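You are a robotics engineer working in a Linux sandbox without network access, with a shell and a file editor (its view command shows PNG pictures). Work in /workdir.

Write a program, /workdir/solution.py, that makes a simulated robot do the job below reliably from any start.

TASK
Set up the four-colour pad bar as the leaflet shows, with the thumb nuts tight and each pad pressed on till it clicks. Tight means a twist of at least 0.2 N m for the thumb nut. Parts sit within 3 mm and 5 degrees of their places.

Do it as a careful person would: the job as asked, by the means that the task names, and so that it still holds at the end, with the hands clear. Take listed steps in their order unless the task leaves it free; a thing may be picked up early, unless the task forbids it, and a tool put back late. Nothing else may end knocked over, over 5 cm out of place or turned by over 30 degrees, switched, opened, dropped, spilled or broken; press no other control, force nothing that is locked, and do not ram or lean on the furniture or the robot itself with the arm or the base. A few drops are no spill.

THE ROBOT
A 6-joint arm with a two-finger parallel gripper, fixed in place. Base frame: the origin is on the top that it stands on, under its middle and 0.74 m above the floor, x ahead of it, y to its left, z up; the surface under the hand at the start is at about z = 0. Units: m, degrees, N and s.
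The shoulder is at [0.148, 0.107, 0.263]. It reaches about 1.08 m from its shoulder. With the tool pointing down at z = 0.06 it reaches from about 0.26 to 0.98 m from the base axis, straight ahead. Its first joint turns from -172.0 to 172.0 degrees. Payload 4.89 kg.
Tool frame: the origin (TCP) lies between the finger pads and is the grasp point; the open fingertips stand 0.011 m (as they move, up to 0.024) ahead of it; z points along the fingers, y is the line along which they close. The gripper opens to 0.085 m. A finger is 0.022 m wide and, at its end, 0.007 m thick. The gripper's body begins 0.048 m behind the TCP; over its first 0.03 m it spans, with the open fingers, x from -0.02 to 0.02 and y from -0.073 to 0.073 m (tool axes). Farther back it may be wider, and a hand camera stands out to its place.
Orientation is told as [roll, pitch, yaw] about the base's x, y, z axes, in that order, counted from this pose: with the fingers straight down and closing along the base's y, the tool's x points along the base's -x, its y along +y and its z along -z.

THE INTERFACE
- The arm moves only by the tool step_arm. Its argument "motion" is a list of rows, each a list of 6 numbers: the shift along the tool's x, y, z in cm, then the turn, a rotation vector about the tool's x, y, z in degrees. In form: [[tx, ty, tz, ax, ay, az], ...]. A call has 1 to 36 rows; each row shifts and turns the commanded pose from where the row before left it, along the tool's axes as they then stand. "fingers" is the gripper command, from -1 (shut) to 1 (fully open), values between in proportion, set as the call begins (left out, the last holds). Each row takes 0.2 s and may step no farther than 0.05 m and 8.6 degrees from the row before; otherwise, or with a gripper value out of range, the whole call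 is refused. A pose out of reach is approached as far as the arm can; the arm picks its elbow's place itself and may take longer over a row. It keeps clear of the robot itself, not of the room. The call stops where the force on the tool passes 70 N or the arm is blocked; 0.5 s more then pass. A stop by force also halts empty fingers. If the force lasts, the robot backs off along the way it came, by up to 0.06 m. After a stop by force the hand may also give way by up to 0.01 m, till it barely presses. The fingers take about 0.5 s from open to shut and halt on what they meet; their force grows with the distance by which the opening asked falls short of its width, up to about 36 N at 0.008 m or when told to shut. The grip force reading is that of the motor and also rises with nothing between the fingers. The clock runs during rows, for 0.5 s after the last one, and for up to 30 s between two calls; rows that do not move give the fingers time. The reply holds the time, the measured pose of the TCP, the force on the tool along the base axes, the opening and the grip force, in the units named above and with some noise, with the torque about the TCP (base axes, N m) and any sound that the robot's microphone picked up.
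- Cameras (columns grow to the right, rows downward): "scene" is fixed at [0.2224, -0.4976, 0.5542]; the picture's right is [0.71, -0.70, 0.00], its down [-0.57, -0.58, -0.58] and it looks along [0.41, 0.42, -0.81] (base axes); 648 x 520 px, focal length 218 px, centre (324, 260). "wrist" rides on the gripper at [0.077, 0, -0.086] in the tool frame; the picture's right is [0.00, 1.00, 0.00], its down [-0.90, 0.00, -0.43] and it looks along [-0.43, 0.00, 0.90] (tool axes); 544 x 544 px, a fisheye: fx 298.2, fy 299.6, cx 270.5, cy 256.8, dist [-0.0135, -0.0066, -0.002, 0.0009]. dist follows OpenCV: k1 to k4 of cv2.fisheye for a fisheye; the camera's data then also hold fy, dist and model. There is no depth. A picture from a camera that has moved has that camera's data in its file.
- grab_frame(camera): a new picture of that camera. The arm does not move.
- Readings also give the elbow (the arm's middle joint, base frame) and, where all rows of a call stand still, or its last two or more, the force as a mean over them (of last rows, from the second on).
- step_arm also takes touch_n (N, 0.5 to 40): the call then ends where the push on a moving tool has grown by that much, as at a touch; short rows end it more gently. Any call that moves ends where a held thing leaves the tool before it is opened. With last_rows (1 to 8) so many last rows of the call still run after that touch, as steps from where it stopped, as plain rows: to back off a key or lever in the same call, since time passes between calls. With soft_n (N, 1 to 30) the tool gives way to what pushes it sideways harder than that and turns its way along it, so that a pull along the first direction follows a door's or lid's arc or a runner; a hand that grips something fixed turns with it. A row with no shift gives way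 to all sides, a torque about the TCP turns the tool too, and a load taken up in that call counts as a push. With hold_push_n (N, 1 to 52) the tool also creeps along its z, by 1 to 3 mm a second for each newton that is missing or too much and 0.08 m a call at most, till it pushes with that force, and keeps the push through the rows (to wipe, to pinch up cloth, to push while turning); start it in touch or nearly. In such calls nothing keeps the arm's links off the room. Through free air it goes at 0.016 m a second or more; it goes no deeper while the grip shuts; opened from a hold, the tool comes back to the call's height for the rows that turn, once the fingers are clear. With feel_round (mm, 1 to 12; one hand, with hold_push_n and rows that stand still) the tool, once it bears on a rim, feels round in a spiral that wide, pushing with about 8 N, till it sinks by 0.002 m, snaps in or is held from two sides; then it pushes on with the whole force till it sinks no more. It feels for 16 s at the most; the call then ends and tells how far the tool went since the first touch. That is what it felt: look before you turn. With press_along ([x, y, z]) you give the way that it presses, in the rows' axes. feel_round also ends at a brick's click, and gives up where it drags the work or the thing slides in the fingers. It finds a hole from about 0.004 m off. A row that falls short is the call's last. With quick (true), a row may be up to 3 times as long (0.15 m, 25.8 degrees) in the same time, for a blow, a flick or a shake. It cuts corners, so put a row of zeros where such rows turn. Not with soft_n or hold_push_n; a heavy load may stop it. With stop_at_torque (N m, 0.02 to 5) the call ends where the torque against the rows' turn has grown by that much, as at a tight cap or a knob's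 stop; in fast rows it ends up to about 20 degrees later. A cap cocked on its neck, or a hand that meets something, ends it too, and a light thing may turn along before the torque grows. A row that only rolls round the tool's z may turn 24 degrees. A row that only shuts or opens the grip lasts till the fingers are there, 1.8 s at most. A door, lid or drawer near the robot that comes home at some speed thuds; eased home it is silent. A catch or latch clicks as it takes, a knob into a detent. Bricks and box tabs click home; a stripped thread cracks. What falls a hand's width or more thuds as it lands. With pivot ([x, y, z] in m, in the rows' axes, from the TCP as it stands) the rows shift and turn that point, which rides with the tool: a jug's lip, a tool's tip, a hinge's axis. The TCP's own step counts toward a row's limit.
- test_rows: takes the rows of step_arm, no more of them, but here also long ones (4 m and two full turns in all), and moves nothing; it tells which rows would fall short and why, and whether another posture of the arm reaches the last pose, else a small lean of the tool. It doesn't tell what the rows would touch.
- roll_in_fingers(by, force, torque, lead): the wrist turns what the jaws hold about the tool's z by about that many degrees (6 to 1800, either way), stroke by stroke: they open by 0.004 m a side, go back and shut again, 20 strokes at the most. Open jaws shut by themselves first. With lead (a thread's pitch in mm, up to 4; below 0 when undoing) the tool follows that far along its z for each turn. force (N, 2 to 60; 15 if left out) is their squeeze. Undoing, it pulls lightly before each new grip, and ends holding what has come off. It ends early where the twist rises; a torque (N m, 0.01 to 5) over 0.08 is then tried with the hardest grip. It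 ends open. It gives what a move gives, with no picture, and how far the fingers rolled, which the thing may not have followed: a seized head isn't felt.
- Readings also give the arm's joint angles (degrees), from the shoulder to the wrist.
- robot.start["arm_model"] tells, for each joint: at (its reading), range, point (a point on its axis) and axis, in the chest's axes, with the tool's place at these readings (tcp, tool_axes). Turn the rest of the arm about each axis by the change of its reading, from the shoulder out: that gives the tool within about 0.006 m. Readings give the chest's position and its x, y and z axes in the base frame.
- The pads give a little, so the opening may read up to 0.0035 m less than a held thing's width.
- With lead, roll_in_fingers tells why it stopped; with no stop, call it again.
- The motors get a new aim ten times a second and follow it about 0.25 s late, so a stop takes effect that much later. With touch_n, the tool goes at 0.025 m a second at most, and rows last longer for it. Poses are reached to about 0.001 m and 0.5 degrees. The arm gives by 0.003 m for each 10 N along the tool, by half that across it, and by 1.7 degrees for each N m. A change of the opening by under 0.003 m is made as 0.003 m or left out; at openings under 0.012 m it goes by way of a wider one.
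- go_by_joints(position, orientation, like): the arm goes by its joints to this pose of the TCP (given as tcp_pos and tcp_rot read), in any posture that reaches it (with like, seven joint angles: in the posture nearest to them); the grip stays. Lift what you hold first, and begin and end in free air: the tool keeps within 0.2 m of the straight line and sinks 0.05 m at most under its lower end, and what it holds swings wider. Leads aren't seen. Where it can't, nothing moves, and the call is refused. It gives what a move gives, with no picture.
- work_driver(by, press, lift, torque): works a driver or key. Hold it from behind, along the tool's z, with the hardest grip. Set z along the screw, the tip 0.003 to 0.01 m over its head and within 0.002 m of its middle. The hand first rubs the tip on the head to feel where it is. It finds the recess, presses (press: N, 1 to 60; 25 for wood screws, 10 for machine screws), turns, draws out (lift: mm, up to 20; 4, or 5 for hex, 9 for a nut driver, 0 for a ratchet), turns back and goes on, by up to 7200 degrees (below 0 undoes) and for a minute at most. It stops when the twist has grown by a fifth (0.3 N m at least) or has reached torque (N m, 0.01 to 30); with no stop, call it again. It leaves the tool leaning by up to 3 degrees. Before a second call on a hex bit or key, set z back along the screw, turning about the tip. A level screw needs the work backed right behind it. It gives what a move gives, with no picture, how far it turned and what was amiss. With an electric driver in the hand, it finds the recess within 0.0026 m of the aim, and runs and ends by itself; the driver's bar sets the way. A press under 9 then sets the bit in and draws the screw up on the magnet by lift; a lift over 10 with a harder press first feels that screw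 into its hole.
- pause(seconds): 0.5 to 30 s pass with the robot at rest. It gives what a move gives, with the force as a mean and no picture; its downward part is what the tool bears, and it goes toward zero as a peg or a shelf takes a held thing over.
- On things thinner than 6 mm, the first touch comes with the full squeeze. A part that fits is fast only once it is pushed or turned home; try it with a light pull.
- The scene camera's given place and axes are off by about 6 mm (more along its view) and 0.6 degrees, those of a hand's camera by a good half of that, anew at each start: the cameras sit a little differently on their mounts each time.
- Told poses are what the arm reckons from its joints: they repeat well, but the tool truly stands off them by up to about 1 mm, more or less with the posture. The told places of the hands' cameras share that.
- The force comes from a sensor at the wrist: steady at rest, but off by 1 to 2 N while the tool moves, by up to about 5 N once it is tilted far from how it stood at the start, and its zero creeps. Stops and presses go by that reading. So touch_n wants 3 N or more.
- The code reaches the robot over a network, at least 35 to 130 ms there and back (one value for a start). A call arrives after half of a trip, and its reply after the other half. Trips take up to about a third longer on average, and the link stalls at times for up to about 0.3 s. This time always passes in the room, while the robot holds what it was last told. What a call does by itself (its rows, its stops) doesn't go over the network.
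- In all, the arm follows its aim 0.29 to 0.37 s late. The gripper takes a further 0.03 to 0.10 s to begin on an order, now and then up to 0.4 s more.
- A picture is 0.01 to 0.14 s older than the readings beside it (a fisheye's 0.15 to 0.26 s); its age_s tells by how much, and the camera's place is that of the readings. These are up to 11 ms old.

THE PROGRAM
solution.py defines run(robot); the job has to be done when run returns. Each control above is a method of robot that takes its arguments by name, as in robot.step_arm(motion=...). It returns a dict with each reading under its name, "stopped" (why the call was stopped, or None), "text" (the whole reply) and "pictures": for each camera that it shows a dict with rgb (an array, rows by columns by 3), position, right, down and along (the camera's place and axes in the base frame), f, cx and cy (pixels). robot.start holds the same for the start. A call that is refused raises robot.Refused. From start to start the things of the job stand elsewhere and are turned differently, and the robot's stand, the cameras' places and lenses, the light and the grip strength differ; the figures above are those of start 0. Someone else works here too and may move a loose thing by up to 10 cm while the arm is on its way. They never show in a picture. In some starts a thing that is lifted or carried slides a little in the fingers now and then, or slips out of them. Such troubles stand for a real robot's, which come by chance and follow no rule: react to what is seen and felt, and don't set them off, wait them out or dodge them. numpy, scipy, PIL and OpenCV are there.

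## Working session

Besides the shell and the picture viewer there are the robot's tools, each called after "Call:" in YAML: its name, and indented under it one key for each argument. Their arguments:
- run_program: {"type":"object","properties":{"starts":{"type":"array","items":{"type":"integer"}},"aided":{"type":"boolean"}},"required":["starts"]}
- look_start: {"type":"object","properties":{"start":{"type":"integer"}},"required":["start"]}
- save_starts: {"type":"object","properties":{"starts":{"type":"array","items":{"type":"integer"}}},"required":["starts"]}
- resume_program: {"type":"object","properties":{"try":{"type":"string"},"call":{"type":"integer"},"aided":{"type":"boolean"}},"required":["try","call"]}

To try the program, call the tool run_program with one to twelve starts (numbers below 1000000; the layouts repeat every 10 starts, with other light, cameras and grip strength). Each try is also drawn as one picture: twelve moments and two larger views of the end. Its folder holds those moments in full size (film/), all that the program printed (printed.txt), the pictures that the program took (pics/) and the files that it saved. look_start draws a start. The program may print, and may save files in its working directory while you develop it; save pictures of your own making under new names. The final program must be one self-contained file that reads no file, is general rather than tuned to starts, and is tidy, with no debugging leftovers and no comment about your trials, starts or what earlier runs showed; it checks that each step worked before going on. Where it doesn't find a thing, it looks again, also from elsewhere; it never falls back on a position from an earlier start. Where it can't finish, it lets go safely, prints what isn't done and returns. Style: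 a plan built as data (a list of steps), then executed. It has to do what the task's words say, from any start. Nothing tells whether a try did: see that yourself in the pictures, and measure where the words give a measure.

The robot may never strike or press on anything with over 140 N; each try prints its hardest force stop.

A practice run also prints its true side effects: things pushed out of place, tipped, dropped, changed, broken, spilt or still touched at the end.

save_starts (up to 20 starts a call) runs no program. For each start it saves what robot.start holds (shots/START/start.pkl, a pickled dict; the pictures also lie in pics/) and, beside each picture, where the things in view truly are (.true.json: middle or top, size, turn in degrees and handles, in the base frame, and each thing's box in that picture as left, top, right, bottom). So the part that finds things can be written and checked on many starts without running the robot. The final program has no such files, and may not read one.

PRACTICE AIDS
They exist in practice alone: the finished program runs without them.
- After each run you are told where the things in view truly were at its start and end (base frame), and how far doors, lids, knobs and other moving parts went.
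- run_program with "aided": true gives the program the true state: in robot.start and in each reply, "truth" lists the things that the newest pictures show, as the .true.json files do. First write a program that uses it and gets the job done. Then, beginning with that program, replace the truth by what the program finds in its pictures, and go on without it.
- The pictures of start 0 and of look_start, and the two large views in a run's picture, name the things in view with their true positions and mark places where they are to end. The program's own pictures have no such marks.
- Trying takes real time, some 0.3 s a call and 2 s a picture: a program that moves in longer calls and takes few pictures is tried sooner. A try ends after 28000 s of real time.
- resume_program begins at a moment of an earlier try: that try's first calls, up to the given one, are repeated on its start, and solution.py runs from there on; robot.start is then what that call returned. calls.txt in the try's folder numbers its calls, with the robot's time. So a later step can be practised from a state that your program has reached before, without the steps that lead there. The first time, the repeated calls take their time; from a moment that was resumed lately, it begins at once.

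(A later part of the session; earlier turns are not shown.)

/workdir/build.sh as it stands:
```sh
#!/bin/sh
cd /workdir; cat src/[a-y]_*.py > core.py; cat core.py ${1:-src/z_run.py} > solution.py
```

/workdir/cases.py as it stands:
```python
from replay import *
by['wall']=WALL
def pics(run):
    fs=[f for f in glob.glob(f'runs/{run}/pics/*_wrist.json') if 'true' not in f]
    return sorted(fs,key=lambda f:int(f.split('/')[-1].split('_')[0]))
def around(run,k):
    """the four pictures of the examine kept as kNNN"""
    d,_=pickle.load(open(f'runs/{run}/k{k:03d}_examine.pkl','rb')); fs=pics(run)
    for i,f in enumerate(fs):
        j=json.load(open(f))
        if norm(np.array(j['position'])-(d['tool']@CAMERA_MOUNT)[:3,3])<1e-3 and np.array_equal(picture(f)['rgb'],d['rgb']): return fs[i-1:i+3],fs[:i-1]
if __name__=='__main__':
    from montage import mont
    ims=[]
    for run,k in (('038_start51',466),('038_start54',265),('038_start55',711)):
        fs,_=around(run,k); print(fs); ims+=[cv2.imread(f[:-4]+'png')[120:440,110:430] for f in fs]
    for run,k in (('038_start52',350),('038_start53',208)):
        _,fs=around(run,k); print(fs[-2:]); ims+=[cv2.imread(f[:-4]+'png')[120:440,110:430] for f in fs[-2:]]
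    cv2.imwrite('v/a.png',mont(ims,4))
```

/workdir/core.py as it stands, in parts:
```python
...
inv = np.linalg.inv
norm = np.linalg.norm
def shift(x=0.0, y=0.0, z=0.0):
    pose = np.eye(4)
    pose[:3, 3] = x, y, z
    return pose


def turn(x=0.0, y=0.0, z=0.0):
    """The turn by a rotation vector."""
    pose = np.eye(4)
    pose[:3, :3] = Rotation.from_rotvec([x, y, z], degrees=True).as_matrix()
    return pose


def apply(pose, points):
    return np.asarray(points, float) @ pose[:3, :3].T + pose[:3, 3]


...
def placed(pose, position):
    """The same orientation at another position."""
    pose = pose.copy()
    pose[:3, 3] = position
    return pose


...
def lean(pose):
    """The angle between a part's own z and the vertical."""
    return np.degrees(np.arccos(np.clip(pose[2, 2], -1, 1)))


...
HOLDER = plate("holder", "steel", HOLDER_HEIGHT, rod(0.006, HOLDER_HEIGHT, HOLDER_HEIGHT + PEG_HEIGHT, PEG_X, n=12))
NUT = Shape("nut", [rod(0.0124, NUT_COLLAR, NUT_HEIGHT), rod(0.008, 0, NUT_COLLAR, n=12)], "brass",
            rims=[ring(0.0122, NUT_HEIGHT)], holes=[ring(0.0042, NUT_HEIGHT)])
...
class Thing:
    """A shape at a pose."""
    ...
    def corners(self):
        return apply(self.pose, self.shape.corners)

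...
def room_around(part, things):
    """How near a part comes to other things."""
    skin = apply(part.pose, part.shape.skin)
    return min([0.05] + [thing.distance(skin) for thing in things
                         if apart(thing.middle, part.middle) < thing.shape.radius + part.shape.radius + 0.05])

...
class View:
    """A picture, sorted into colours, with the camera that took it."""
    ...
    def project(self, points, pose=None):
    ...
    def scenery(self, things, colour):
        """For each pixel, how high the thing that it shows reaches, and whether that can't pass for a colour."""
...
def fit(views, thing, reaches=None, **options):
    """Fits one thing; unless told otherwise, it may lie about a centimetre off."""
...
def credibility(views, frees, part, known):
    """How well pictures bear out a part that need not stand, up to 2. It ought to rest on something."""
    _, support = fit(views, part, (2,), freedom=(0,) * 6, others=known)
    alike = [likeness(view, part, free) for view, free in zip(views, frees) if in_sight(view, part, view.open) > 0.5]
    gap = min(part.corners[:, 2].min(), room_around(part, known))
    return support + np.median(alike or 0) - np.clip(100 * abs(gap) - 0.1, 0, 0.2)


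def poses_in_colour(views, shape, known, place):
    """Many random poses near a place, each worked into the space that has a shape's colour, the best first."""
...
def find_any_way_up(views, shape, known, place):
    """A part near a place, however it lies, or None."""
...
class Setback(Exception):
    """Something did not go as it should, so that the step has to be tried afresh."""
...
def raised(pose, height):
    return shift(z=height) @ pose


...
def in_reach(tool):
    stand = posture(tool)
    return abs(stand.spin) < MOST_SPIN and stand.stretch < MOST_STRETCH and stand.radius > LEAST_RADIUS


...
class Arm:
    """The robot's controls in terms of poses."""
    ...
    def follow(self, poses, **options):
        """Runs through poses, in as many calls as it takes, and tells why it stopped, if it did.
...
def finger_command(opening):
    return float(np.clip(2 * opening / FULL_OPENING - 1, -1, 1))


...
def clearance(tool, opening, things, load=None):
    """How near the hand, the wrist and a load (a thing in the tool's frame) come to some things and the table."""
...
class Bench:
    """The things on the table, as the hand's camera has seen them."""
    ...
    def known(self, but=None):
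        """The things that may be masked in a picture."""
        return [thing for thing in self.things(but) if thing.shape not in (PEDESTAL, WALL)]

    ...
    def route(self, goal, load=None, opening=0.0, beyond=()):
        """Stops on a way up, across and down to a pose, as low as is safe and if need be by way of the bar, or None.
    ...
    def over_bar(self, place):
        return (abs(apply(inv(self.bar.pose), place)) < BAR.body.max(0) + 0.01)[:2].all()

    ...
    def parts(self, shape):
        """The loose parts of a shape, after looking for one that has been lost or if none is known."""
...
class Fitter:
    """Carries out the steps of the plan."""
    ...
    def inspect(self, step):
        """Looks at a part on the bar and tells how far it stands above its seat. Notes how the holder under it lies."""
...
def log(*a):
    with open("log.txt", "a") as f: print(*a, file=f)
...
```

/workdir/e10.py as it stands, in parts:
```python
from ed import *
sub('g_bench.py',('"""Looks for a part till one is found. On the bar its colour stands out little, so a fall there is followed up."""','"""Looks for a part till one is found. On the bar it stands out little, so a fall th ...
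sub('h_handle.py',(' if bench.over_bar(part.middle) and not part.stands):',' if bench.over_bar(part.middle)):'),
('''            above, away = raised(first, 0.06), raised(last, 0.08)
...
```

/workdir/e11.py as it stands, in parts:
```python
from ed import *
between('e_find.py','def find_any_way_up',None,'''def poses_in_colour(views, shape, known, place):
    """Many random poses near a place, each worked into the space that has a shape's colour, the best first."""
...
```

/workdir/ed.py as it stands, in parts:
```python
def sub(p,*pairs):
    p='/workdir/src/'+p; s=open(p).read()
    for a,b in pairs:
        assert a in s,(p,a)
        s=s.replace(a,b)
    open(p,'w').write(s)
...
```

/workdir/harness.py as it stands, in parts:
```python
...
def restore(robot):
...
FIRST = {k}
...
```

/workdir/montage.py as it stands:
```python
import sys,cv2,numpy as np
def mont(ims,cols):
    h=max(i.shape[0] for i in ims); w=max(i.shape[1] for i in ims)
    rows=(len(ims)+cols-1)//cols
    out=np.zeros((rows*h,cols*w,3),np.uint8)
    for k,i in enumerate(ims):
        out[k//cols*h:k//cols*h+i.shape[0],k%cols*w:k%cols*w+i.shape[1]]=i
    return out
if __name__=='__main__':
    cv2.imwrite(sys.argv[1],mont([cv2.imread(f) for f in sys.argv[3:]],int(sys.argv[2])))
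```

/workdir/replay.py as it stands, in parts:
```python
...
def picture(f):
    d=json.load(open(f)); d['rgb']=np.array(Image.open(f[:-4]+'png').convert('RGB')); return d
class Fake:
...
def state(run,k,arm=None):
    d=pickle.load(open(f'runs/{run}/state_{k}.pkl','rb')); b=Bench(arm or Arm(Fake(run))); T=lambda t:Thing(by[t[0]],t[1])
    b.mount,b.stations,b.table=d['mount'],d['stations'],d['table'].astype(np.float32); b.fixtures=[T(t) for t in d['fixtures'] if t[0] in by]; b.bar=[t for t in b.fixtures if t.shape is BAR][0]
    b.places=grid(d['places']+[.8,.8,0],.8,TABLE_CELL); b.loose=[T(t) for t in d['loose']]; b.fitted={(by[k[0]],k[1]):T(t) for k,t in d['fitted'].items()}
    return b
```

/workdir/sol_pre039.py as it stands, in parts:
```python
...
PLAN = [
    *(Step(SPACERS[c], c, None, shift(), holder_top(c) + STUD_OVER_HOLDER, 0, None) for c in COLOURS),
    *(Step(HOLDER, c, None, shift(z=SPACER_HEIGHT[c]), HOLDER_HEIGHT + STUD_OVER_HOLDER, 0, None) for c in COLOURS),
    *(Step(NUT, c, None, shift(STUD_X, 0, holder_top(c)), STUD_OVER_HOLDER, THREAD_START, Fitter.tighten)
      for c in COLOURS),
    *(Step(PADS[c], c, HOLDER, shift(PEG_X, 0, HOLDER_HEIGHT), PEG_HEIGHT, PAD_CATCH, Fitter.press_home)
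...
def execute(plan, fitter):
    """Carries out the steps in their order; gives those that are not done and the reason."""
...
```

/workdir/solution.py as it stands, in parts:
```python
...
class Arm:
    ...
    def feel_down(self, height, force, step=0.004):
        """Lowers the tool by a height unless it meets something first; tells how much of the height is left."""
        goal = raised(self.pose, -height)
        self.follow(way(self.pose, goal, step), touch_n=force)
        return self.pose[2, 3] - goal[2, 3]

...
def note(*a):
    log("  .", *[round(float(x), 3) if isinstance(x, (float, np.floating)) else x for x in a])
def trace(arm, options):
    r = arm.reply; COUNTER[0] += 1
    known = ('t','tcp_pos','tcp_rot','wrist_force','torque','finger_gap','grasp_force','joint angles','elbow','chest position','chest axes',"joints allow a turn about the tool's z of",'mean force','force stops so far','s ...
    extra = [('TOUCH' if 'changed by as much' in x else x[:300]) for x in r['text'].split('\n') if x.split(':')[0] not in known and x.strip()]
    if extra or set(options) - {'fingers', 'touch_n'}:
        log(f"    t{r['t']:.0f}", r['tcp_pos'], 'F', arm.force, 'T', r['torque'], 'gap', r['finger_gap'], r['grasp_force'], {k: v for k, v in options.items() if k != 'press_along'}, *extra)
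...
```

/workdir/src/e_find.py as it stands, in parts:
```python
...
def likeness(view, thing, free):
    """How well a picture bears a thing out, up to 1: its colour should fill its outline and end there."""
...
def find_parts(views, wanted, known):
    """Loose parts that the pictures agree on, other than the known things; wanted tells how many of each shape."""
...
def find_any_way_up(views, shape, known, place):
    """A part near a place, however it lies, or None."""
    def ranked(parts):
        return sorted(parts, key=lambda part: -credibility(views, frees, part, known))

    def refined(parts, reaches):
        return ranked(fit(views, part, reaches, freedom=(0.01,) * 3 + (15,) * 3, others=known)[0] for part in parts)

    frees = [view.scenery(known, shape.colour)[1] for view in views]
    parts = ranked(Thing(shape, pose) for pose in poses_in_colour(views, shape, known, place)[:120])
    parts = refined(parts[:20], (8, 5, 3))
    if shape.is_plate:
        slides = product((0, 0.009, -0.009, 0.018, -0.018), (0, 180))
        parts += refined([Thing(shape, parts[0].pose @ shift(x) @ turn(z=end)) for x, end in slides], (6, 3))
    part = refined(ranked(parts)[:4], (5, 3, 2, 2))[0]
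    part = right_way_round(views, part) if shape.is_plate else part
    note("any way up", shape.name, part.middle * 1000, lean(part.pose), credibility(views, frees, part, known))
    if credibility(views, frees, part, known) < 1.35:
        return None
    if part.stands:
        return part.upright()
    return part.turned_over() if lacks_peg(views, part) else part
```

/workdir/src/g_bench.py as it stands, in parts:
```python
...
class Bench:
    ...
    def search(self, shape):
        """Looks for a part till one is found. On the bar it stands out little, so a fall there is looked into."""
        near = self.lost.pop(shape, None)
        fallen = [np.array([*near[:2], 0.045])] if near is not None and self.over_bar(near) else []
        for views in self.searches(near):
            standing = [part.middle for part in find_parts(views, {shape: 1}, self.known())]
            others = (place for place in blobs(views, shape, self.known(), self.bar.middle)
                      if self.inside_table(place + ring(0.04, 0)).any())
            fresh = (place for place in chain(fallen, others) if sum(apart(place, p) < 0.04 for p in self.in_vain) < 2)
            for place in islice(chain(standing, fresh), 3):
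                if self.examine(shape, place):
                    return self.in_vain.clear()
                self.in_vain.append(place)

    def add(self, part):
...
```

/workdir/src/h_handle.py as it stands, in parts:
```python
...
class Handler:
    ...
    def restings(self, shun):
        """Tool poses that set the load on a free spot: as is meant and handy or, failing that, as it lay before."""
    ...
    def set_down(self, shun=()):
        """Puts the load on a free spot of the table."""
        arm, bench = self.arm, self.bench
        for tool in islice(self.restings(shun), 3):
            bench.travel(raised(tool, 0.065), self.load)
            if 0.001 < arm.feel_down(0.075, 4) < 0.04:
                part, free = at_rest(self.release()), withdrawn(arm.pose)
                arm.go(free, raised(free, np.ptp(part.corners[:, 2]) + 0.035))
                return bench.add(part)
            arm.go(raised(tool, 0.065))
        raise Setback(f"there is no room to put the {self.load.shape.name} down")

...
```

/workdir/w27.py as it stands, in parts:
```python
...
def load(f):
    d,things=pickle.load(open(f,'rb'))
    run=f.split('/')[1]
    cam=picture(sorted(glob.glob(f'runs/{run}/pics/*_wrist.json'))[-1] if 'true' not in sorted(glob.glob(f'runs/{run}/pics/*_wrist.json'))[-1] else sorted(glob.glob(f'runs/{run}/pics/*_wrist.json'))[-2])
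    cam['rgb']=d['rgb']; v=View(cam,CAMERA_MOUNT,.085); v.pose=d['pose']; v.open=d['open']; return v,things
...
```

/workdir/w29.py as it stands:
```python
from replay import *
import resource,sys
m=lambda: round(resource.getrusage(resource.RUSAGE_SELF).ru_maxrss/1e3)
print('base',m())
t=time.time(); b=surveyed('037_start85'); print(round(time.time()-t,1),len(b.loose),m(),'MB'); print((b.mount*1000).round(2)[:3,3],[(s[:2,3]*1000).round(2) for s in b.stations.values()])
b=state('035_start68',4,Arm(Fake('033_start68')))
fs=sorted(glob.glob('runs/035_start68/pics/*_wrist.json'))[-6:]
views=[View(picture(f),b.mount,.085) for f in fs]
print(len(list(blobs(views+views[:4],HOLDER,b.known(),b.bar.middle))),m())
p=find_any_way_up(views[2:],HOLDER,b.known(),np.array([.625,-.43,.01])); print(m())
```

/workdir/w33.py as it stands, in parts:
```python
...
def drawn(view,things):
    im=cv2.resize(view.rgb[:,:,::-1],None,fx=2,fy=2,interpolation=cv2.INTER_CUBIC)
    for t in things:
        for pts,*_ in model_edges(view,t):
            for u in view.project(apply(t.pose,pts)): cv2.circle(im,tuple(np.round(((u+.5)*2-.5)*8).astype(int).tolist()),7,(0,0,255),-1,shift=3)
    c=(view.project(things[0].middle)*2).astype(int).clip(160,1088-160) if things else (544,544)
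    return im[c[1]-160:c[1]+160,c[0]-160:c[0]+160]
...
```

```bash
cd /workdir; export OMP_NUM_THREADS=1 OPENBLAS_NUM_THREADS=1; cat > drop_bar.py <<'E'

_travel, _run, _carry = Bench.travel, run, Fitter.carry_out
DROPS, RNG, NOW = {}, [None], [None]
def carry_out(self, step):
    NOW[0] = step
    return _carry(self, step)
Fitter.carry_out = carry_out
def travel(self, goal, load=None, opening=0.0):
    arm = self.arm; key = NOW[0] and (NOW[0].shape.name, NOW[0].colour)
    if load and self.over_bar(goal[:3, 3]) and DROPS.get(key, 0) < MOST and RNG[0].random() < CHANCE:
        rng = RNG[0]; here = apply(inv(self.bar.pose), goal[:3, 3])
        x = rng.uniform(-0.15, 0.15) if rng.random() < 0.6 else here[0] + rng.normal(0, 0.012)
        place = apply(self.bar.pose, [x, rng.uniform(-0.045, 0.045), here[2]])
        spot = placed(goal, place) @ turn(z=rng.normal(0, 12))
        while clearance(spot, arm.gap + 0.01, self.things(), load) < 0.01:
            spot = raised(spot, 0.005)
        if in_reach(spot) and self.route(spot, load):
            DROPS[key] = DROPS.get(key, 0) + 1
            _travel(self, spot, load)
            gap = arm.gap
            arm.follow([arm.pose], fingers=finger_command(gap + 0.008))
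            arm.follow([raised(arm.pose, 0.01)], fingers=finger_command(max(gap - 0.012, 0.013)))
            log("  . DROPPED", load.shape.name, apply(inv(self.bar.pose), arm.pose[:3, 3]) * 1000, arm.pose[:3, 3] * 1000, arm.gap)
            raise Setback("dropped on purpose")
    return _travel(self, goal, load, opening)
Bench.travel = travel
E
cat drop_bar.py > b8.py; cat >> b8.py <<'E'
MOST, CHANCE = 2, 1.0
def run(robot):
    RNG[0] = np.random.default_rng(1)
    arm, bench = restore(robot)
    log(execute(PLAN[FIRST:], Fitter(arm, bench)))
E
cat > w36.py <<'E'
from w33 import *
run,k='031_start54',79
d,things=pickle.load(open(f'runs/{run}/k{k:03d}_examine.pkl','rb')); fs,_=around(run,k)
b=state(run,4,Arm(Fake('033_start68'))); b.loose=[p for p in b.loose if p.shape is not HOLDER]; old=Thing(HOLDER,things[0][1])
views=[View(picture(f),b.mount,.085) for f in fs]; known=b.known(); frees=[v.scenery(known,'steel')[1] for v in views]
print(old.middle,credibility(views,frees,old,known))
for d in ([0,0,0],[.004,-.004,0]): find_any_way_up(views,HOLDER,known,np.round(old.middle/.01)*.01+d)
ps=poses_in_colour(views,HOLDER,known,old.middle); print([(round(norm(Thing(HOLDER,p).middle-old.middle)*1000),round(lean(p))) for p in ps[:30]])
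cv2.imwrite('v/a.png',mont([drawn(v,[old]) for v in views]+[drawn(v,[Thing(HOLDER,ps[0])]) for v in views],4))
E
python w36.py; cp core.py core_keep.py; python harness.py 033_start68 4 b8.py; python -c "import solution"
```

```text
[ 0.74 -0.35  0.01] 1.9463570768476979
  . any way up holder [ 739.08 -346.89    4.98] 0.975 1.967
  . any way up holder [ 739.05 -348.54   17.76] 36.941 1.231
[(38, 5), (40, 16), (34, 64), (45, 51), (3, 6), (38, 50), (42, 54), (47, 89), (3, 6), (37, 10), (29, 79), (43, 53), (37, 48), (34, 16), (5, 8), (39, 46), (42, 67), (42, 51), (45, 52), (45, 44), (41, 57), (53, 67), (41, 58), (46, 19), (31, 5), (46, 52), (44, 62), (39, 77), (34, 52), (44, 14)]
t 257.6 call ['145', '257.6', 's', 'step_arm']
```

View /workdir/v/a.png

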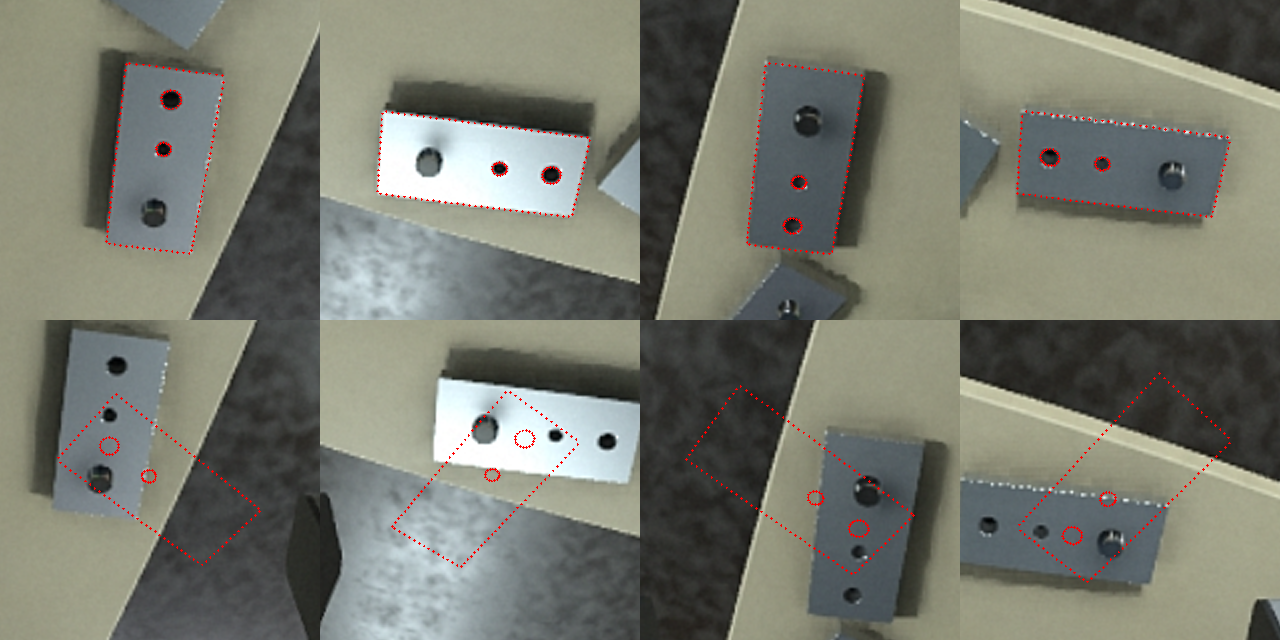

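```bash
cd /workdir; export OMP_NUM_THREADS=1 OPENBLAS_NUM_THREADS=1; python - <<'E'
from ed import *
sub('e_find.py',('parts = refined(parts[:20], (8, 5, 3))','parts = refined(parts[:20] + find_parts(views, {shape: 1}, known), (8, 5, 3))'))
E
./build.sh; python w36.py | head -3; python harness.py 033_start68 4 b8.py; python -c "import solution"; (nice python w35.py 1 4 > a2.txt 2>&1 &)
```

```text
[ 0.74 -0.35  0.01] 1.9463570768476979
  . any way up holder [ 739.08 -346.89    4.99] 0.98 1.969
  . any way up holder [ 739.08 -346.89    4.99] 0.979 1.969
t 257.6 call ['145', '257.6', 's', 'step_arm']
```

Call:
resume_program:
  try: "033_start68"
  call: 145

```text
start 68: the program ran to its end; ended at 5203 s after 2044 calls; force stops 0; side effects: pb pad1 is still touched; picture: runs/039_start68/film.png
truly, at the start (base frame, m): spacer block middle [0.608, -0.651, 0.004], turned -47.0 degrees; pad holder middle [0.253, -0.133, 0.009], turned 124.0 degrees; spacer block middle [0.642, -0.429, 0.01], turned 59.0 degrees; pad holder middle [0.489, -0.288, 0.009], turned -133.0 degrees; spacer block middle [0.477, -0.502, 0.006], turned -146.0 degrees; pad holder middle [0.132, -0.433, 0.009], turned -149.0 degrees; spacer block middle [0.666, -0.743, 0.008], turned -38.0 degrees; pad holder middle [0.391, -0.202, 0.009], turned -28.0 degrees; thumb nut middle [0.252, -0.517, 0.007], turned -136.0 degrees; silicone pad middle [0.327, -0.314, 0.02], turned 142.0 degrees; thumb nut middle [0.465, -0.35, 0.007], turned -84.0 degrees; silicone pad middle [0.292, -0.617, 0.022], turned 154.0 degrees; thumb nut middle [0.169, -0.313, 0.007], turned -50.0 degrees; silicone pad middle [0.526, -0.427, 0.026], turned -170.0 degrees; thumb nut middle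 [0.35, -0.701, 0.007], turned -61.0 degrees; silicone pad middle [0.424, -0.392, 0.024], turned -132.0 degrees
truly, at the end (base frame, m): spacer block middle [0.437, -0.585, 0.028], turned 133.0 degrees; pad holder middle [0.262, -0.412, 0.049], turned 135.0 degrees; spacer block middle [0.379, -0.528, 0.034], turned 136.0 degrees; pad holder middle [0.321, -0.47, 0.045], turned 135.0 degrees; spacer block middle [0.32, -0.47, 0.03], turned 133.0 degrees; pad holder middle [0.437, -0.585, 0.041], turned 133.0 degrees; spacer block middle [0.263, -0.412, 0.032], turned 136.0 degrees; pad holder middle [0.379, -0.527, 0.053], turned 135.0 degrees; thumb nut middle [0.286, -0.389, 0.056], turned -49.0 degrees; silicone pad middle [0.419, -0.601, 0.07], turned -63.0 degrees; thumb nut middle [0.402, -0.505, 0.06], turned 177.0 degrees; silicone pad middle [0.668, -0.494, 0.057], turned -44.0 degrees; thumb nut middle [0.46, -0.563, 0.048], turned -126.0 degrees; silicone pad middle [0.526, -0.427, 0.026], turned -169.0 degrees; thumb nut middle [0.344, -0.447, 0.052], turned -139.0 degrees; silicone pad middle [0.426, -0.339, 0.024], turned -157.0 degrees
```

```bash
cd /workdir; grep "SETBACK\|RELOCATE\|DRAG\|SWEEP\|any way up\|gone\|DROPPED\|==\|Error" runs/039_start68/log.txt | grep -v "on purpose" | sed 's/^  \. //; s/any way up/awu/; s/\.[0-9]*\([] ]\)/\1/g; s/  */ /g' | cut -c1-110 | head -150; grep -c ok a2.txt; grep BAD a2.txt
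```

```text
== holder green 257.6
DROPPED holder [-118 40 116] [ 405 -610 116] 0.03
awu holder [ 360 -655 4] 0 1.993
DROPPED holder [-116 4 116] [ 428 -583 116] 0.03
awu holder [ 400 -583 35] 17 1.907
SWEEP holder [ 0 -0 0]
awu holder [ 477 -484 8] 5 1.948
SETBACK the holder does not lie as it was thought to
awu holder [ 333 -143 4] 0 1.989
RELOCATE holder [ 0 -0 0] lean 5 to 0 tilt 179 -0.049
== holder red 631.8
RELOCATE holder [ 0 -0 0] lean 0 to 0 tilt 170 4.574
DROPPED holder [-51 25 128 ] [ 367 -552 128 ] 0.03
awu holder [ 348 -590 33] 41 1.232
awu holder [ 944 -545 28] 70 0.481
awu holder [ 881 -510 29] 85 0.446
awu holder [ 364 -586 38] 46 0.941
awu holder [ 828 -446 27] 57 0.363
awu holder [ 702 -333 28] 64 0.363
awu holder [ 842 -471 19] 31 0.365
awu holder [ 812 -418 21] 69 0.351
awu holder [ 745 -380 19] 41 0.37
RELOCATE holder [ 0 -0 0] lean 0 to 0 tilt 180 2.523
DROPPED holder [-29 -26 127 ] [ 389 -499 127 ] 0.03
awu holder [ 356 -486 36] 20 1.979
SWEEP holder [ 0 -0 0]
awu holder [ 420 -432 10] 7 1.794
RELOCATE holder [ 0 -0 0] lean 172 to 172 tilt 179 0.576
gone nut [ 0 -0 0]
awu holder [ 485 -312 12] 16 1.982
DRAG holder [ 0 -0 0] [0 0 0 ] tilt 165.0
gone yellow pad [ 0 -0 0]
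awu holder [ 491 -312 10] 7 1.985
RELOCATE holder [ 0 -0 0] lean 172 to 60 tilt 124 2.761
== holder blue 1582.0
RELOCATE holder [ 0 -0 0 ] lean 0 to 0 tilt 152 3.056
DROPPED holder [ -4 43 120] [ 321 -531 120] 0.03
awu holder [ 300 -551 30] 35 1.667
RELOCATE nut [ 0 -0 0] lean 0 to 0 tilt 180 2.053
DRAG holder [ 0 -0 0] [-0 -0 0 ] tilt 165.0
SETBACK the fingertips did not come to rest on the holder
awu holder [ 292 -552 18] 17 1.861
RELOCATE holder [ 0 -0 0] lean 17 to 0 tilt 179 0.145
DROPPED holder [-66 -30 119] [ 418 -523 119] 0.03
awu holder [ 431 -533 38 ] 28 1.882
SWEEP holder [ 0 -0 0]
awu holder [ 371 -607 50] 76 0.812
awu holder [ 348 -616 26] 31 1.738
RELOCATE holder [ 0 -0 0] lean 31 to 0 tilt 155 1.728
== holder yellow 2065.6
awu holder [ 847 -459 27] 58 0.388
awu holder [ 706 -334 25] 58 0.351
awu holder [ 432 -533 37] 28 1.844
SWEEP holder [ 0 -0 0]
awu holder [ 479 -487 10] 6 1.993
RELOCATE holder [ 0 -0 0] lean 173 to 173 tilt 179 -0.353
awu holder [ 551 -517 10] 7 1.995
RELOCATE holder [ 0 -0 0] lean 172 to 60 tilt 124 2.83
DROPPED holder [119 10 124] [ 258 -421 124] 0.03
awu holder [ 246 -431 48] 9 1.95
RELOCATE holder [ 0 -0 0] lean 9 to 0 tilt 176 0.297
DROPPED holder [-12 -39 124] [ 386 -479 124] 0.03
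awu holder [ 407 -443 28] 33 1.968
RELOCATE holder [ 0 -0 0] lean 146 to 146 tilt 153 1.705
awu holder [ 551 -530 10] 7 1.985
RELOCATE holder [ 0 -0 0] lean 172 to 60 tilt 124 2.865
== nut green 2755.5
DROPPED nut [-71 30 118] [ 378 -570 118] 0.0132
awu nut [ 396 -588 35] 88 1.64
SWEEP nut [ 0 -0 0]
awu nut [ 413 -490 4] 111 0.574
awu nut [ 519 -460 11] 89 1.891
DROPPED nut [-129 28 119] [ 421 -609 119] 0.0136
awu nut [ 421 -616 53] 146 1.93
RELOCATE nut [ 0 -0 0] lean 146 to 90 tilt 180 0.515
awu nut [ 568 -538 11] 90 1.843
== nut red 3276.2
DROPPED nut [ 90 -27 130] [ 305 -414 130] 0.0132
awu nut [ 301 -426 30 ] 0 1.886
RELOCATE nut [ 0 -0 0] lean 0 to 0 tilt 179 2.197
DROPPED nut [-41 -2 131] [ 381 -525 131] 0.0132
awu nut [ 381 -525 60] 0 1.942
RELOCATE nut [ 0 -0 0] lean 0 to 0 tilt 179 1.786
== nut blue 3661.3
RELOCATE nut [ 0 -0 0] lean 89 to 89 tilt 179 1.764
awu nut [ 629 -458 11] 89 1.946
RELOCATE nut [ 0 -0 0] lean 89 to 14 tilt 166 1.828
SETBACK the nut does not lie as it was thought to
awu nut [ 631 -457 6] 0 1.952
DROPPED nut [ 29 30 123] [ 307 -498 123] 0.0132
awu nut [ 292 -538 6] 1 1.878
DROPPED nut [ 50 41 123] [ 284 -492 123] 0.0132
awu nut [ 285 -491 52] 1 1.842
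RELOCATE nut [ 0 -0 0] lean 1 to 0 tilt 180 1.31
== nut yellow 4165.4
RELOCATE nut [ 0 -0 0] lean 90 to 14 tilt 166 1.875
DROPPED nut [113 8 127] [ 263 -423 127] 0.0132
awu nut [ 264 -424 56] 0 1.946
RELOCATE nut [ 0 -0 0] lean 0 to 0 tilt 179 0.844
DROPPED nut [105 34 127] [ 251 -448 127] 0.0132
awu nut [ 252 -447 56] 0 1.885
RELOCATE nut [ 0 -0 0] lean 0 to 0 tilt 180 0.911
== green pad green 4577.4
RELOCATE green pad [ 0 -0 0] lean 97 to 14 tilt 159 2.23
DROPPED green pad [-141 30 110 ] [ 428 -619 110] 0.032
awu green pad [ 540 -726 27 ] 0 1.93
DROPPED green pad [-37 -16 113] [ 388 -512 113] 0.032
awu green pad [ 323 -525 56] 172 0.945
awu green pad [ 322 -525 52] 135 1.851
RELOCATE green pad [ 0 -0 0] lean 135 to 90 tilt 173 0.693
awu green pad [ 350 -321 20] 96 1.917
RELOCATE green pad [ 0 -0 0] lean 96 to 28 tilt 173 3.207
== red pad red 4947.6
DROPPED red pad [-148 -21 121] [ 470 -587 121] 0.0316
awu red pad [ 536 -685 19] 98 1.915
RELOCATE red pad [ 0 -0 0] lean 98 to 28 tilt 166 2.906
DROPPED red pad [-40 20 120] [ 363 -540 120] 0.0364
SETBACK there is no room to put the red pad down
SETBACK there is no room to put the red pad down
SETBACK there is no room to put the red pad down
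SETBACK there is no room to put the red pad down
SETBACK there is no room to put the red pad down
SETBACK there is no room to put the red pad down
33
BAD 031_start59 186 nut 90 1.93 [-18.  54.  -5.] 90 0
BAD 037_start96 84 holder 0 1.985 [-201.  -77.    0.] 0 89
BAD 038_start50 150 red spacer 90 1.874 [ 0. -0.  0.] 180 0
BAD 038_start54 205 holder 0 1.968 [208. -41.   0.] 0 83
BAD 038_start55 403 nut 0 1.962 [  54. -163.    0.] 0 0
BAD 038_start55 483 nut 0 1.843 [-0.  0.  3.] 177 0
BAD 038_start56 321 nut 0 1.938 [111.  30.   0.] 0 0
```

```bash
cd /workdir; export OMP_NUM_THREADS=1 OPENBLAS_NUM_THREADS=1; ./build.sh; ls runs/039_start68 | grep examine.jpg | head -12 | tr '\n' ' '; cat > w37.py <<'E'
from w33 import *
ims=[]
run='039_start68'; ks=[int(f.split('/k')[1].split('_')[0]) for f in glob.glob(f'runs/{run}/k*_examine.pkl')]; ks.sort()
for k in (ks[4],ks[7]):
    fs,_=around(run,k); b=state(run,5,Arm(Fake('033_start68'))); views=[View(picture(f),b.mount,.085) for f in fs]
    place=np.array([.367,-.552,.045]) if k==ks[4] else np.array([.36,-.58,.035])
    p=Thing(HOLDER,shift(.355,-.59,.02)); print(k,fs[0])
    ims+=[drawn(v,[p])*0+cv2.resize(v.rgb[:,:,::-1],None,fx=2,fy=2)[int(c[1])-160:int(c[1])+160,int(c[0])-160:int(c[0])+160] for v in views for c in [(v.project(p.middle)*2).clip(160,928)]]
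run,k='038_start55',483
d,things=pickle.load(open(f'runs/{run}/k{k:03d}_examine.pkl','rb')); fs,_=around(run,k); old=Thing(NUT,things[0][1])
b=state(run,9,Arm(Fake('033_start68'))); b.loose=[p for p in b.loose if p.shape is not NUT]; views=[View(picture(f),b.mount,.085) for f in fs]; known=b.known(); frees=[v.scenery(known,'brass')[1] for v in views]
print(old.middle,credibility(views,frees,old,known),room_around(old,known))
p=find_any_way_up(views,NUT,known,old.middle); print(room_around(p,known),p.corners[:,2].min())
ims+=[drawn(v,[old]) for v in views]
cv2.imwrite('v/a.png',mont(ims,4))
E
python w37.py
```

```text
k017_examine.jpg k034_examine.jpg k046_examine.jpg k056_examine.jpg k101_examine.jpg k106_examine.jpg k111_examine.jpg k122_examine.jpg k127_examine.jpg k133_examine.jpg k147_examine.jpg k152_examine.jpg 101 runs/039_start68/pics/398_wrist.json
122 runs/039_start68/pics/458_wrist.json
[0.02 0.64 0.01] 1.939622641509434 0.011707942644378265
  . any way up nut [ 15.38 643.23   6.42] 1.173 1.951
0.011671806578274456 0.0
```

View /workdir/v/a.png

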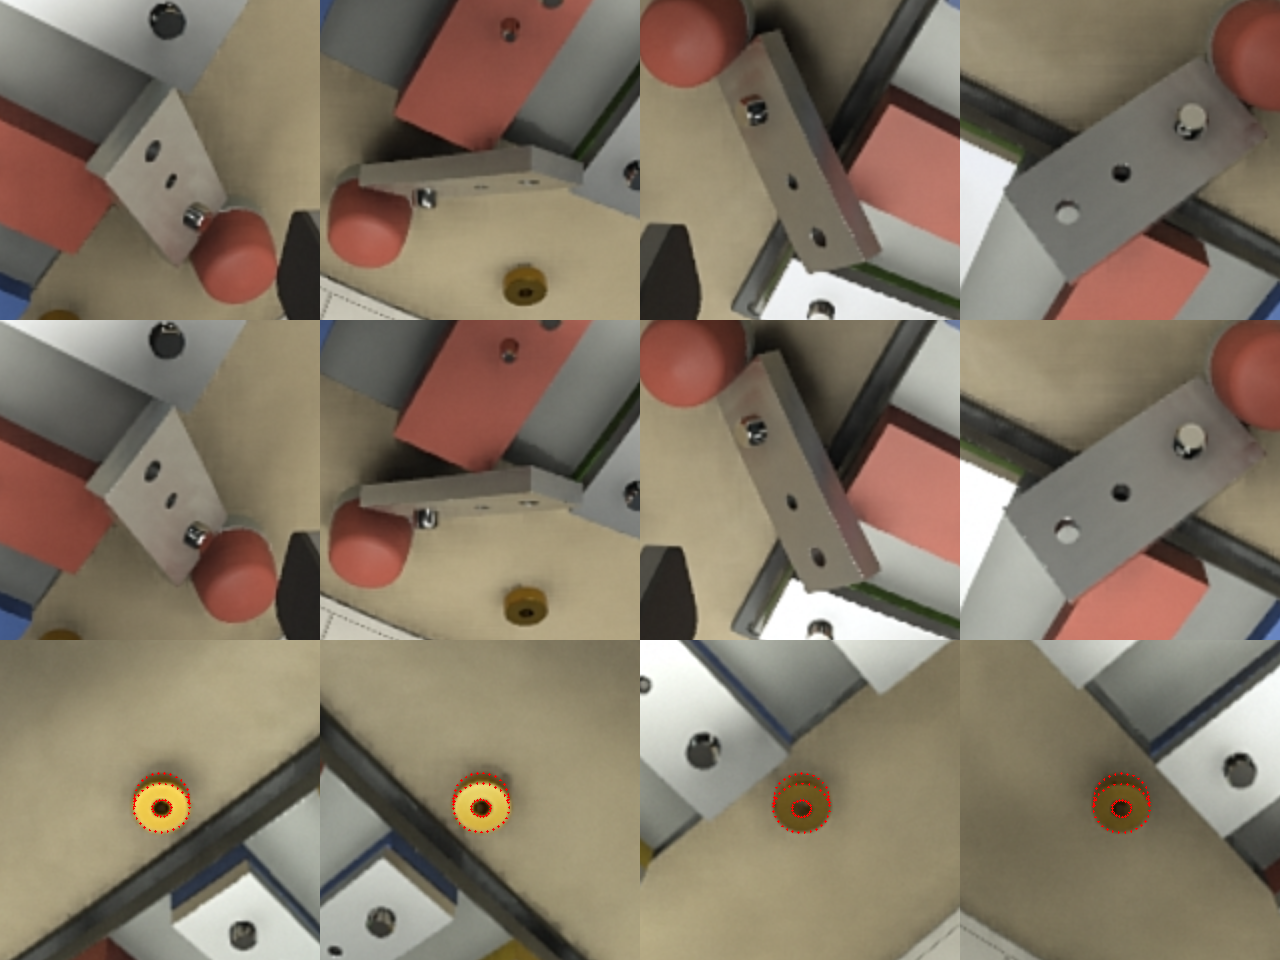

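```bash
cd /workdir; export OMP_NUM_THREADS=1 OPENBLAS_NUM_THREADS=1; cat > w38.py <<'E'
from w33 import *
import inspect
src=inspect.getsource(core.find_any_way_up).replace('< 1.35','< 0'); exec(src,core.__dict__)
ims=[]; run='039_start68'
for k,place in ((101,[.367,-.552,.045]),(122,[.36,-.58,.035]),(122,[.345,-.6,.025])):
    fs,_=around(run,k); b=state(run,5,Arm(Fake('033_start68'))); views=[View(picture(f),b.mount,.085) for f in fs]; known=b.known()
    t=time.process_time(); p=core.find_any_way_up(views,HOLDER,known,np.array(place))
    print(round(time.process_time()-t),[round(likeness(v,p,v.scenery(known,'steel')[1]),2) for v in views],[round(fit([v],p,(2,),freedom=(0,)*6,others=known)[1],2) for v in views],room_around(p,known),p.corners[:,2].min())
    ims+=[drawn(v,[p]) for v in views]
cv2.imwrite('v/a.png',mont(ims,4))
E
python w38.py
```

```text
  . any way up holder [ 351.28 -588.07   27.75] 32.893 0.838
28 [np.float64(0.92), np.float64(0.02), np.float64(0.18), np.float64(0.93)] [np.float64(0.47), np.float64(0.3), np.float64(0.38), np.float64(0.77)] -0.00647507306451553 -0.003907464644744733
  . any way up holder [ 368.28 -578.4    42.88] 80.21 0.758
27 [np.float64(0.65), np.float64(0.04), np.float64(0.89), np.float64(0.61)] [np.float64(0.35), np.float64(0.5), np.float64(0.26), np.float64(0.29)] -0.003222149909837199 0.007471593453568702
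  . any way up holder [ 350.9  -588.38   29.68] 45.31 0.901
27 [np.float64(0.96), np.float64(-0.05), np.float64(0.15), np.float64(0.92)] [np.float64(0.72), np.float64(0.38), np.float64(0.48), np.float64(0.69)] -0.00014178495516667215 -0.008751862096377305
```

View /workdir/v/a.png

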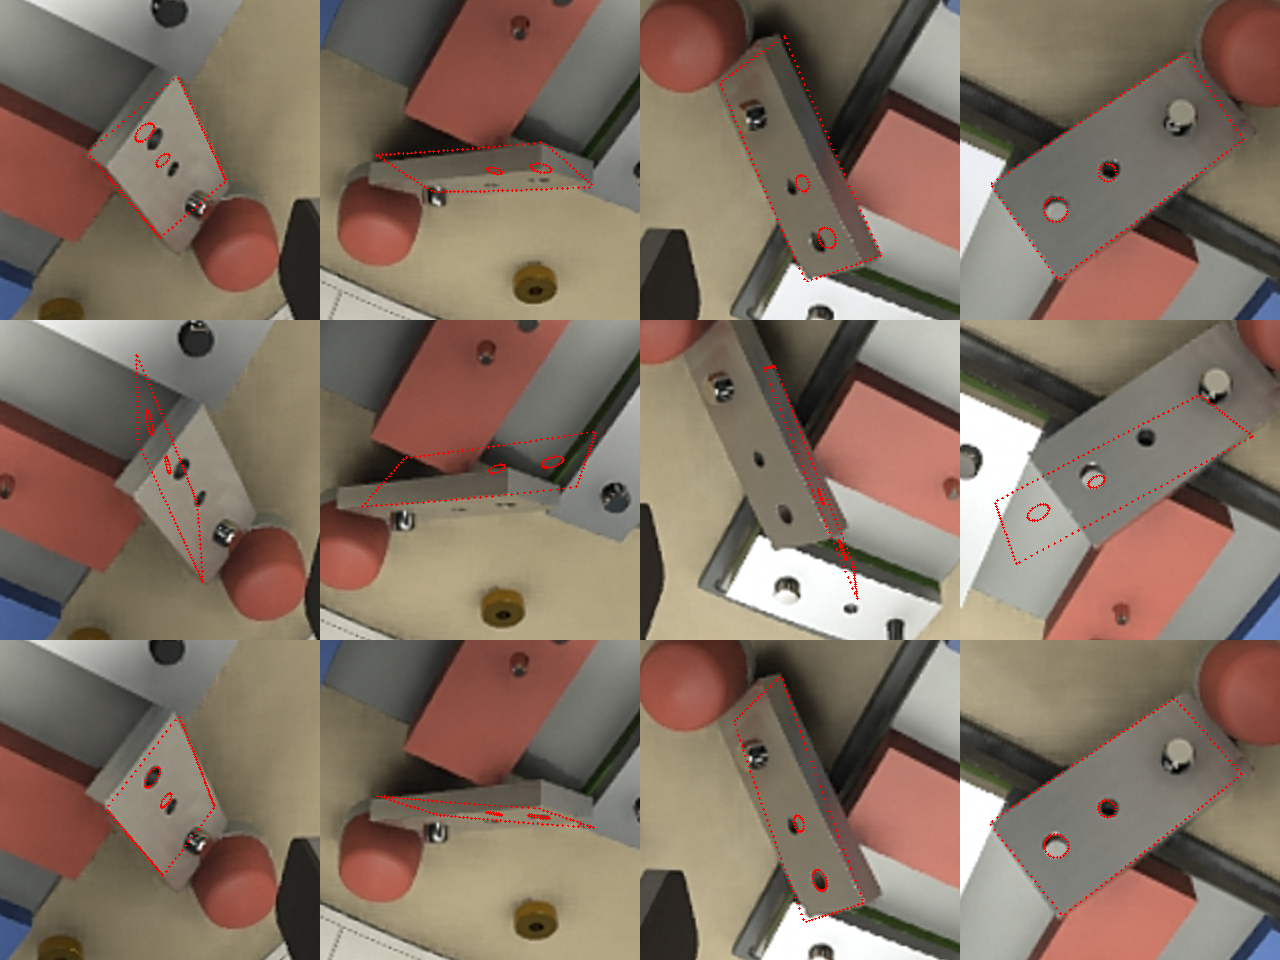

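```bash
cd /workdir; tail -22 runs/039_start68/log.txt | cut -c1-200 | head -12; tail -8 runs/039_start68/calls.txt; ls runs/039_start68/film | tail -1; grep -A3 "SWEEP" runs/039_start68/log.txt | cut -c1-200 | grep -v "any way"
```

```text
    t5147 [0.6297, -0.458, 0.0542] F [ 1.1 -0.2  1.7] T [-0.03, 0.1, 0.05] gap 0.0364 24.1 {'touch_n': 4} TOUCH
    t5154 [0.5901, -0.4977, 0.0545] F [0.2 0.3 1.5] T [-0.02, 0.0, 0.04] gap 0.0364 23.8 {'touch_n': 4} TOUCH
    t5160 [0.6705, -0.4977, 0.0542] F [ 1.5 -0.6  1.6] T [0.13, 0.14, 0.03] gap 0.0364 23.8 {'touch_n': 4} TOUCH
  . SETBACK there is no room to put the red pad down
    t5168 [0.6701, -0.498, 0.0541] F [1.  0.  1.2] T [0.05, 0.06, 0.03] gap 0.0364 23.7 {'touch_n': 4} TOUCH
    t5174 [0.6294, -0.4585, 0.0542] F [1.  0.6 1.6] T [-0.07, 0.12, 0.04] gap 0.0364 23.7 {'touch_n': 4} TOUCH
    t5181 [0.6298, -0.5378, 0.054] F [ 1.3 -0.3  2.2] T [0.06, 0.17, 0.05] gap 0.036 23.7 {'touch_n': 4} TOUCH
  . SETBACK there is no room to put the red pad down
    t5189 [0.6298, -0.5379, 0.0539] F [ 0.7 -0.2  2.2] T [0.0, 0.06, 0.05] gap 0.036 23.4 {'touch_n': 4} TOUCH
    t5195 [0.5901, -0.4978, 0.0541] F [1.4 0.  0.8] T [0.05, 0.12, 0.02] gap 0.036 22.7 {'touch_n': 4} TOUCH
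    t5202 [0.6701, -0.4979, 0.0541] F [1.  0.2 1.7] T [-0.01, 0.08, 0.02] gap 0.036 24.0 {'touch_n': 4} TOUCH
  . SETBACK there is no room to put the red pad down
2182 5192.3 s step_arm
2183 5195.2 s step_arm
2184 5196.5 s step_arm
2185 5196.7 s test_rows
2186 5196.8 s test_rows
2187 5198.9 s step_arm
2188 5201.9 s step_arm
2189 5203.2 s step_arm
11_5203s.png
  . SWEEP holder [ 0.4  -0.58  0.04]
  . look holder [-4.1  12.59  0.  ] 0.207 -0.136
  . SETBACK the holder does not lie as it was thought to
--
  . SWEEP holder [ 0.36 -0.49  0.04]
  . RELOCATE holder [ 0.42 -0.43  0.01] lean 172.898 to 172.898 tilt 179.541 0.576
  . look nut [ 3.28  3.72 -0.  ] 0.877 0.427
--
  . SWEEP holder [ 0.43 -0.53  0.04]
    t1905 [0.3823, -0.5814, 0.0673] F [0.5 0.9 1.3] T [-0.12, 0.04, 0.01] gap 0.0 32.6 {'touch_n': 5} TOUCH
--
  . SWEEP holder [ 0.43 -0.53  0.04]
  . agree [ 0.65 -0.3  -1.46] [ 0.    0.08 -0.16]
  . RELOCATE holder [ 0.48 -0.49  0.01] lean 173.088 to 173.088 tilt 179.862 -0.353
--
  . SWEEP nut [ 0.4  -0.59  0.04]
  . gripped [-0.85 -0.06  0.46] 0.989 0.99 0.026
```

View /workdir/runs/039_start68/film.png

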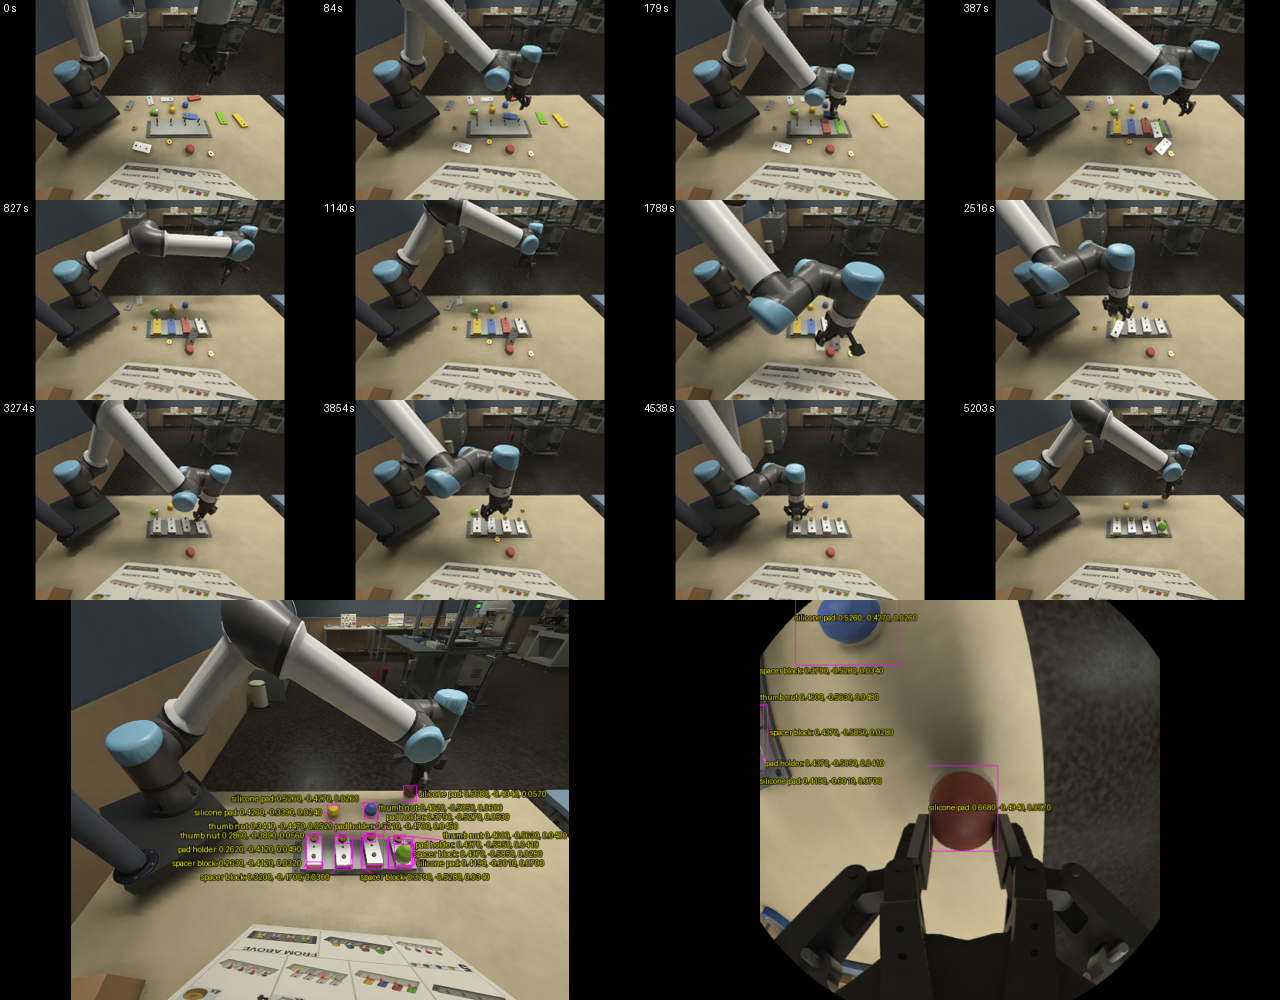

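```bash
cd /workdir; export OMP_NUM_THREADS=1 OPENBLAS_NUM_THREADS=1; python - <<'E'
from ed import *
sub('h_handle.py',('''        """Puts the load on a free spot of the table."""
''','''        """Puts the load on a free spot of the table. If it touches early on spot after spot, it hangs low."""
'''),('''        for tool in islice(self.restings(shun), 3):
''','''        for earliest, tool in zip((0.04, 0.04, 0.07), self.restings(shun)):
'''),('arm.feel_down(0.075, 4) < 0.04:','arm.feel_down(0.075, 4) < earliest:'))
sub('g_bench.py',('''                    return self.in_vain.clear()
''','''                    self.in_vain.clear()
                    return
'''))
E
./build.sh; python w9.py "[26,40]"; python w29.py 2>&1 | tail -3; ./final.sh; awk 'length>120' solution.py | wc -l; grep -c "note(\|log(\|keep_picture\|dump_state\|trace(" solution.py; python -m pyflakes solution.py 2>&1 | head; wc -l solution.py; cp solution.py sol_040.py
```

```text
26 ok 8 [] 9
40 ok 5 [] 8
[ 75.74  -2.48 -80.26] [array([ 94.25, 476.42]), array([ 94.48, 558.3 ]), array([ 94.33, 640.24]), array([ 94.42, 722.27])]
40 201
201
0
4
python3.13: No module named pyflakes
1875 solution.py
```

```bash
cd /workdir; grep -n "note(\|log(\|keep_picture\|dump_state\|trace(" solution.py
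```

```text
281:    logs = np.log(rgb + 6.0) + 0.08 * np.clip((rgb - 250) / 5, 0, 1)  # what reads as the limit is brighter still
320:        table_glares = np.percentile(beige[:, 0] + beige[:, 2], 95) > np.log(250)
321:        washed_out = table_glares & (tints[..., 0] + tints[..., 2] > np.log(255)) & (red < 0.1)
330:            "brass": yellow | (tints[..., 2] > np.log(250)) & (red < 0.09) & (light > 0.05),  # it glares white
```

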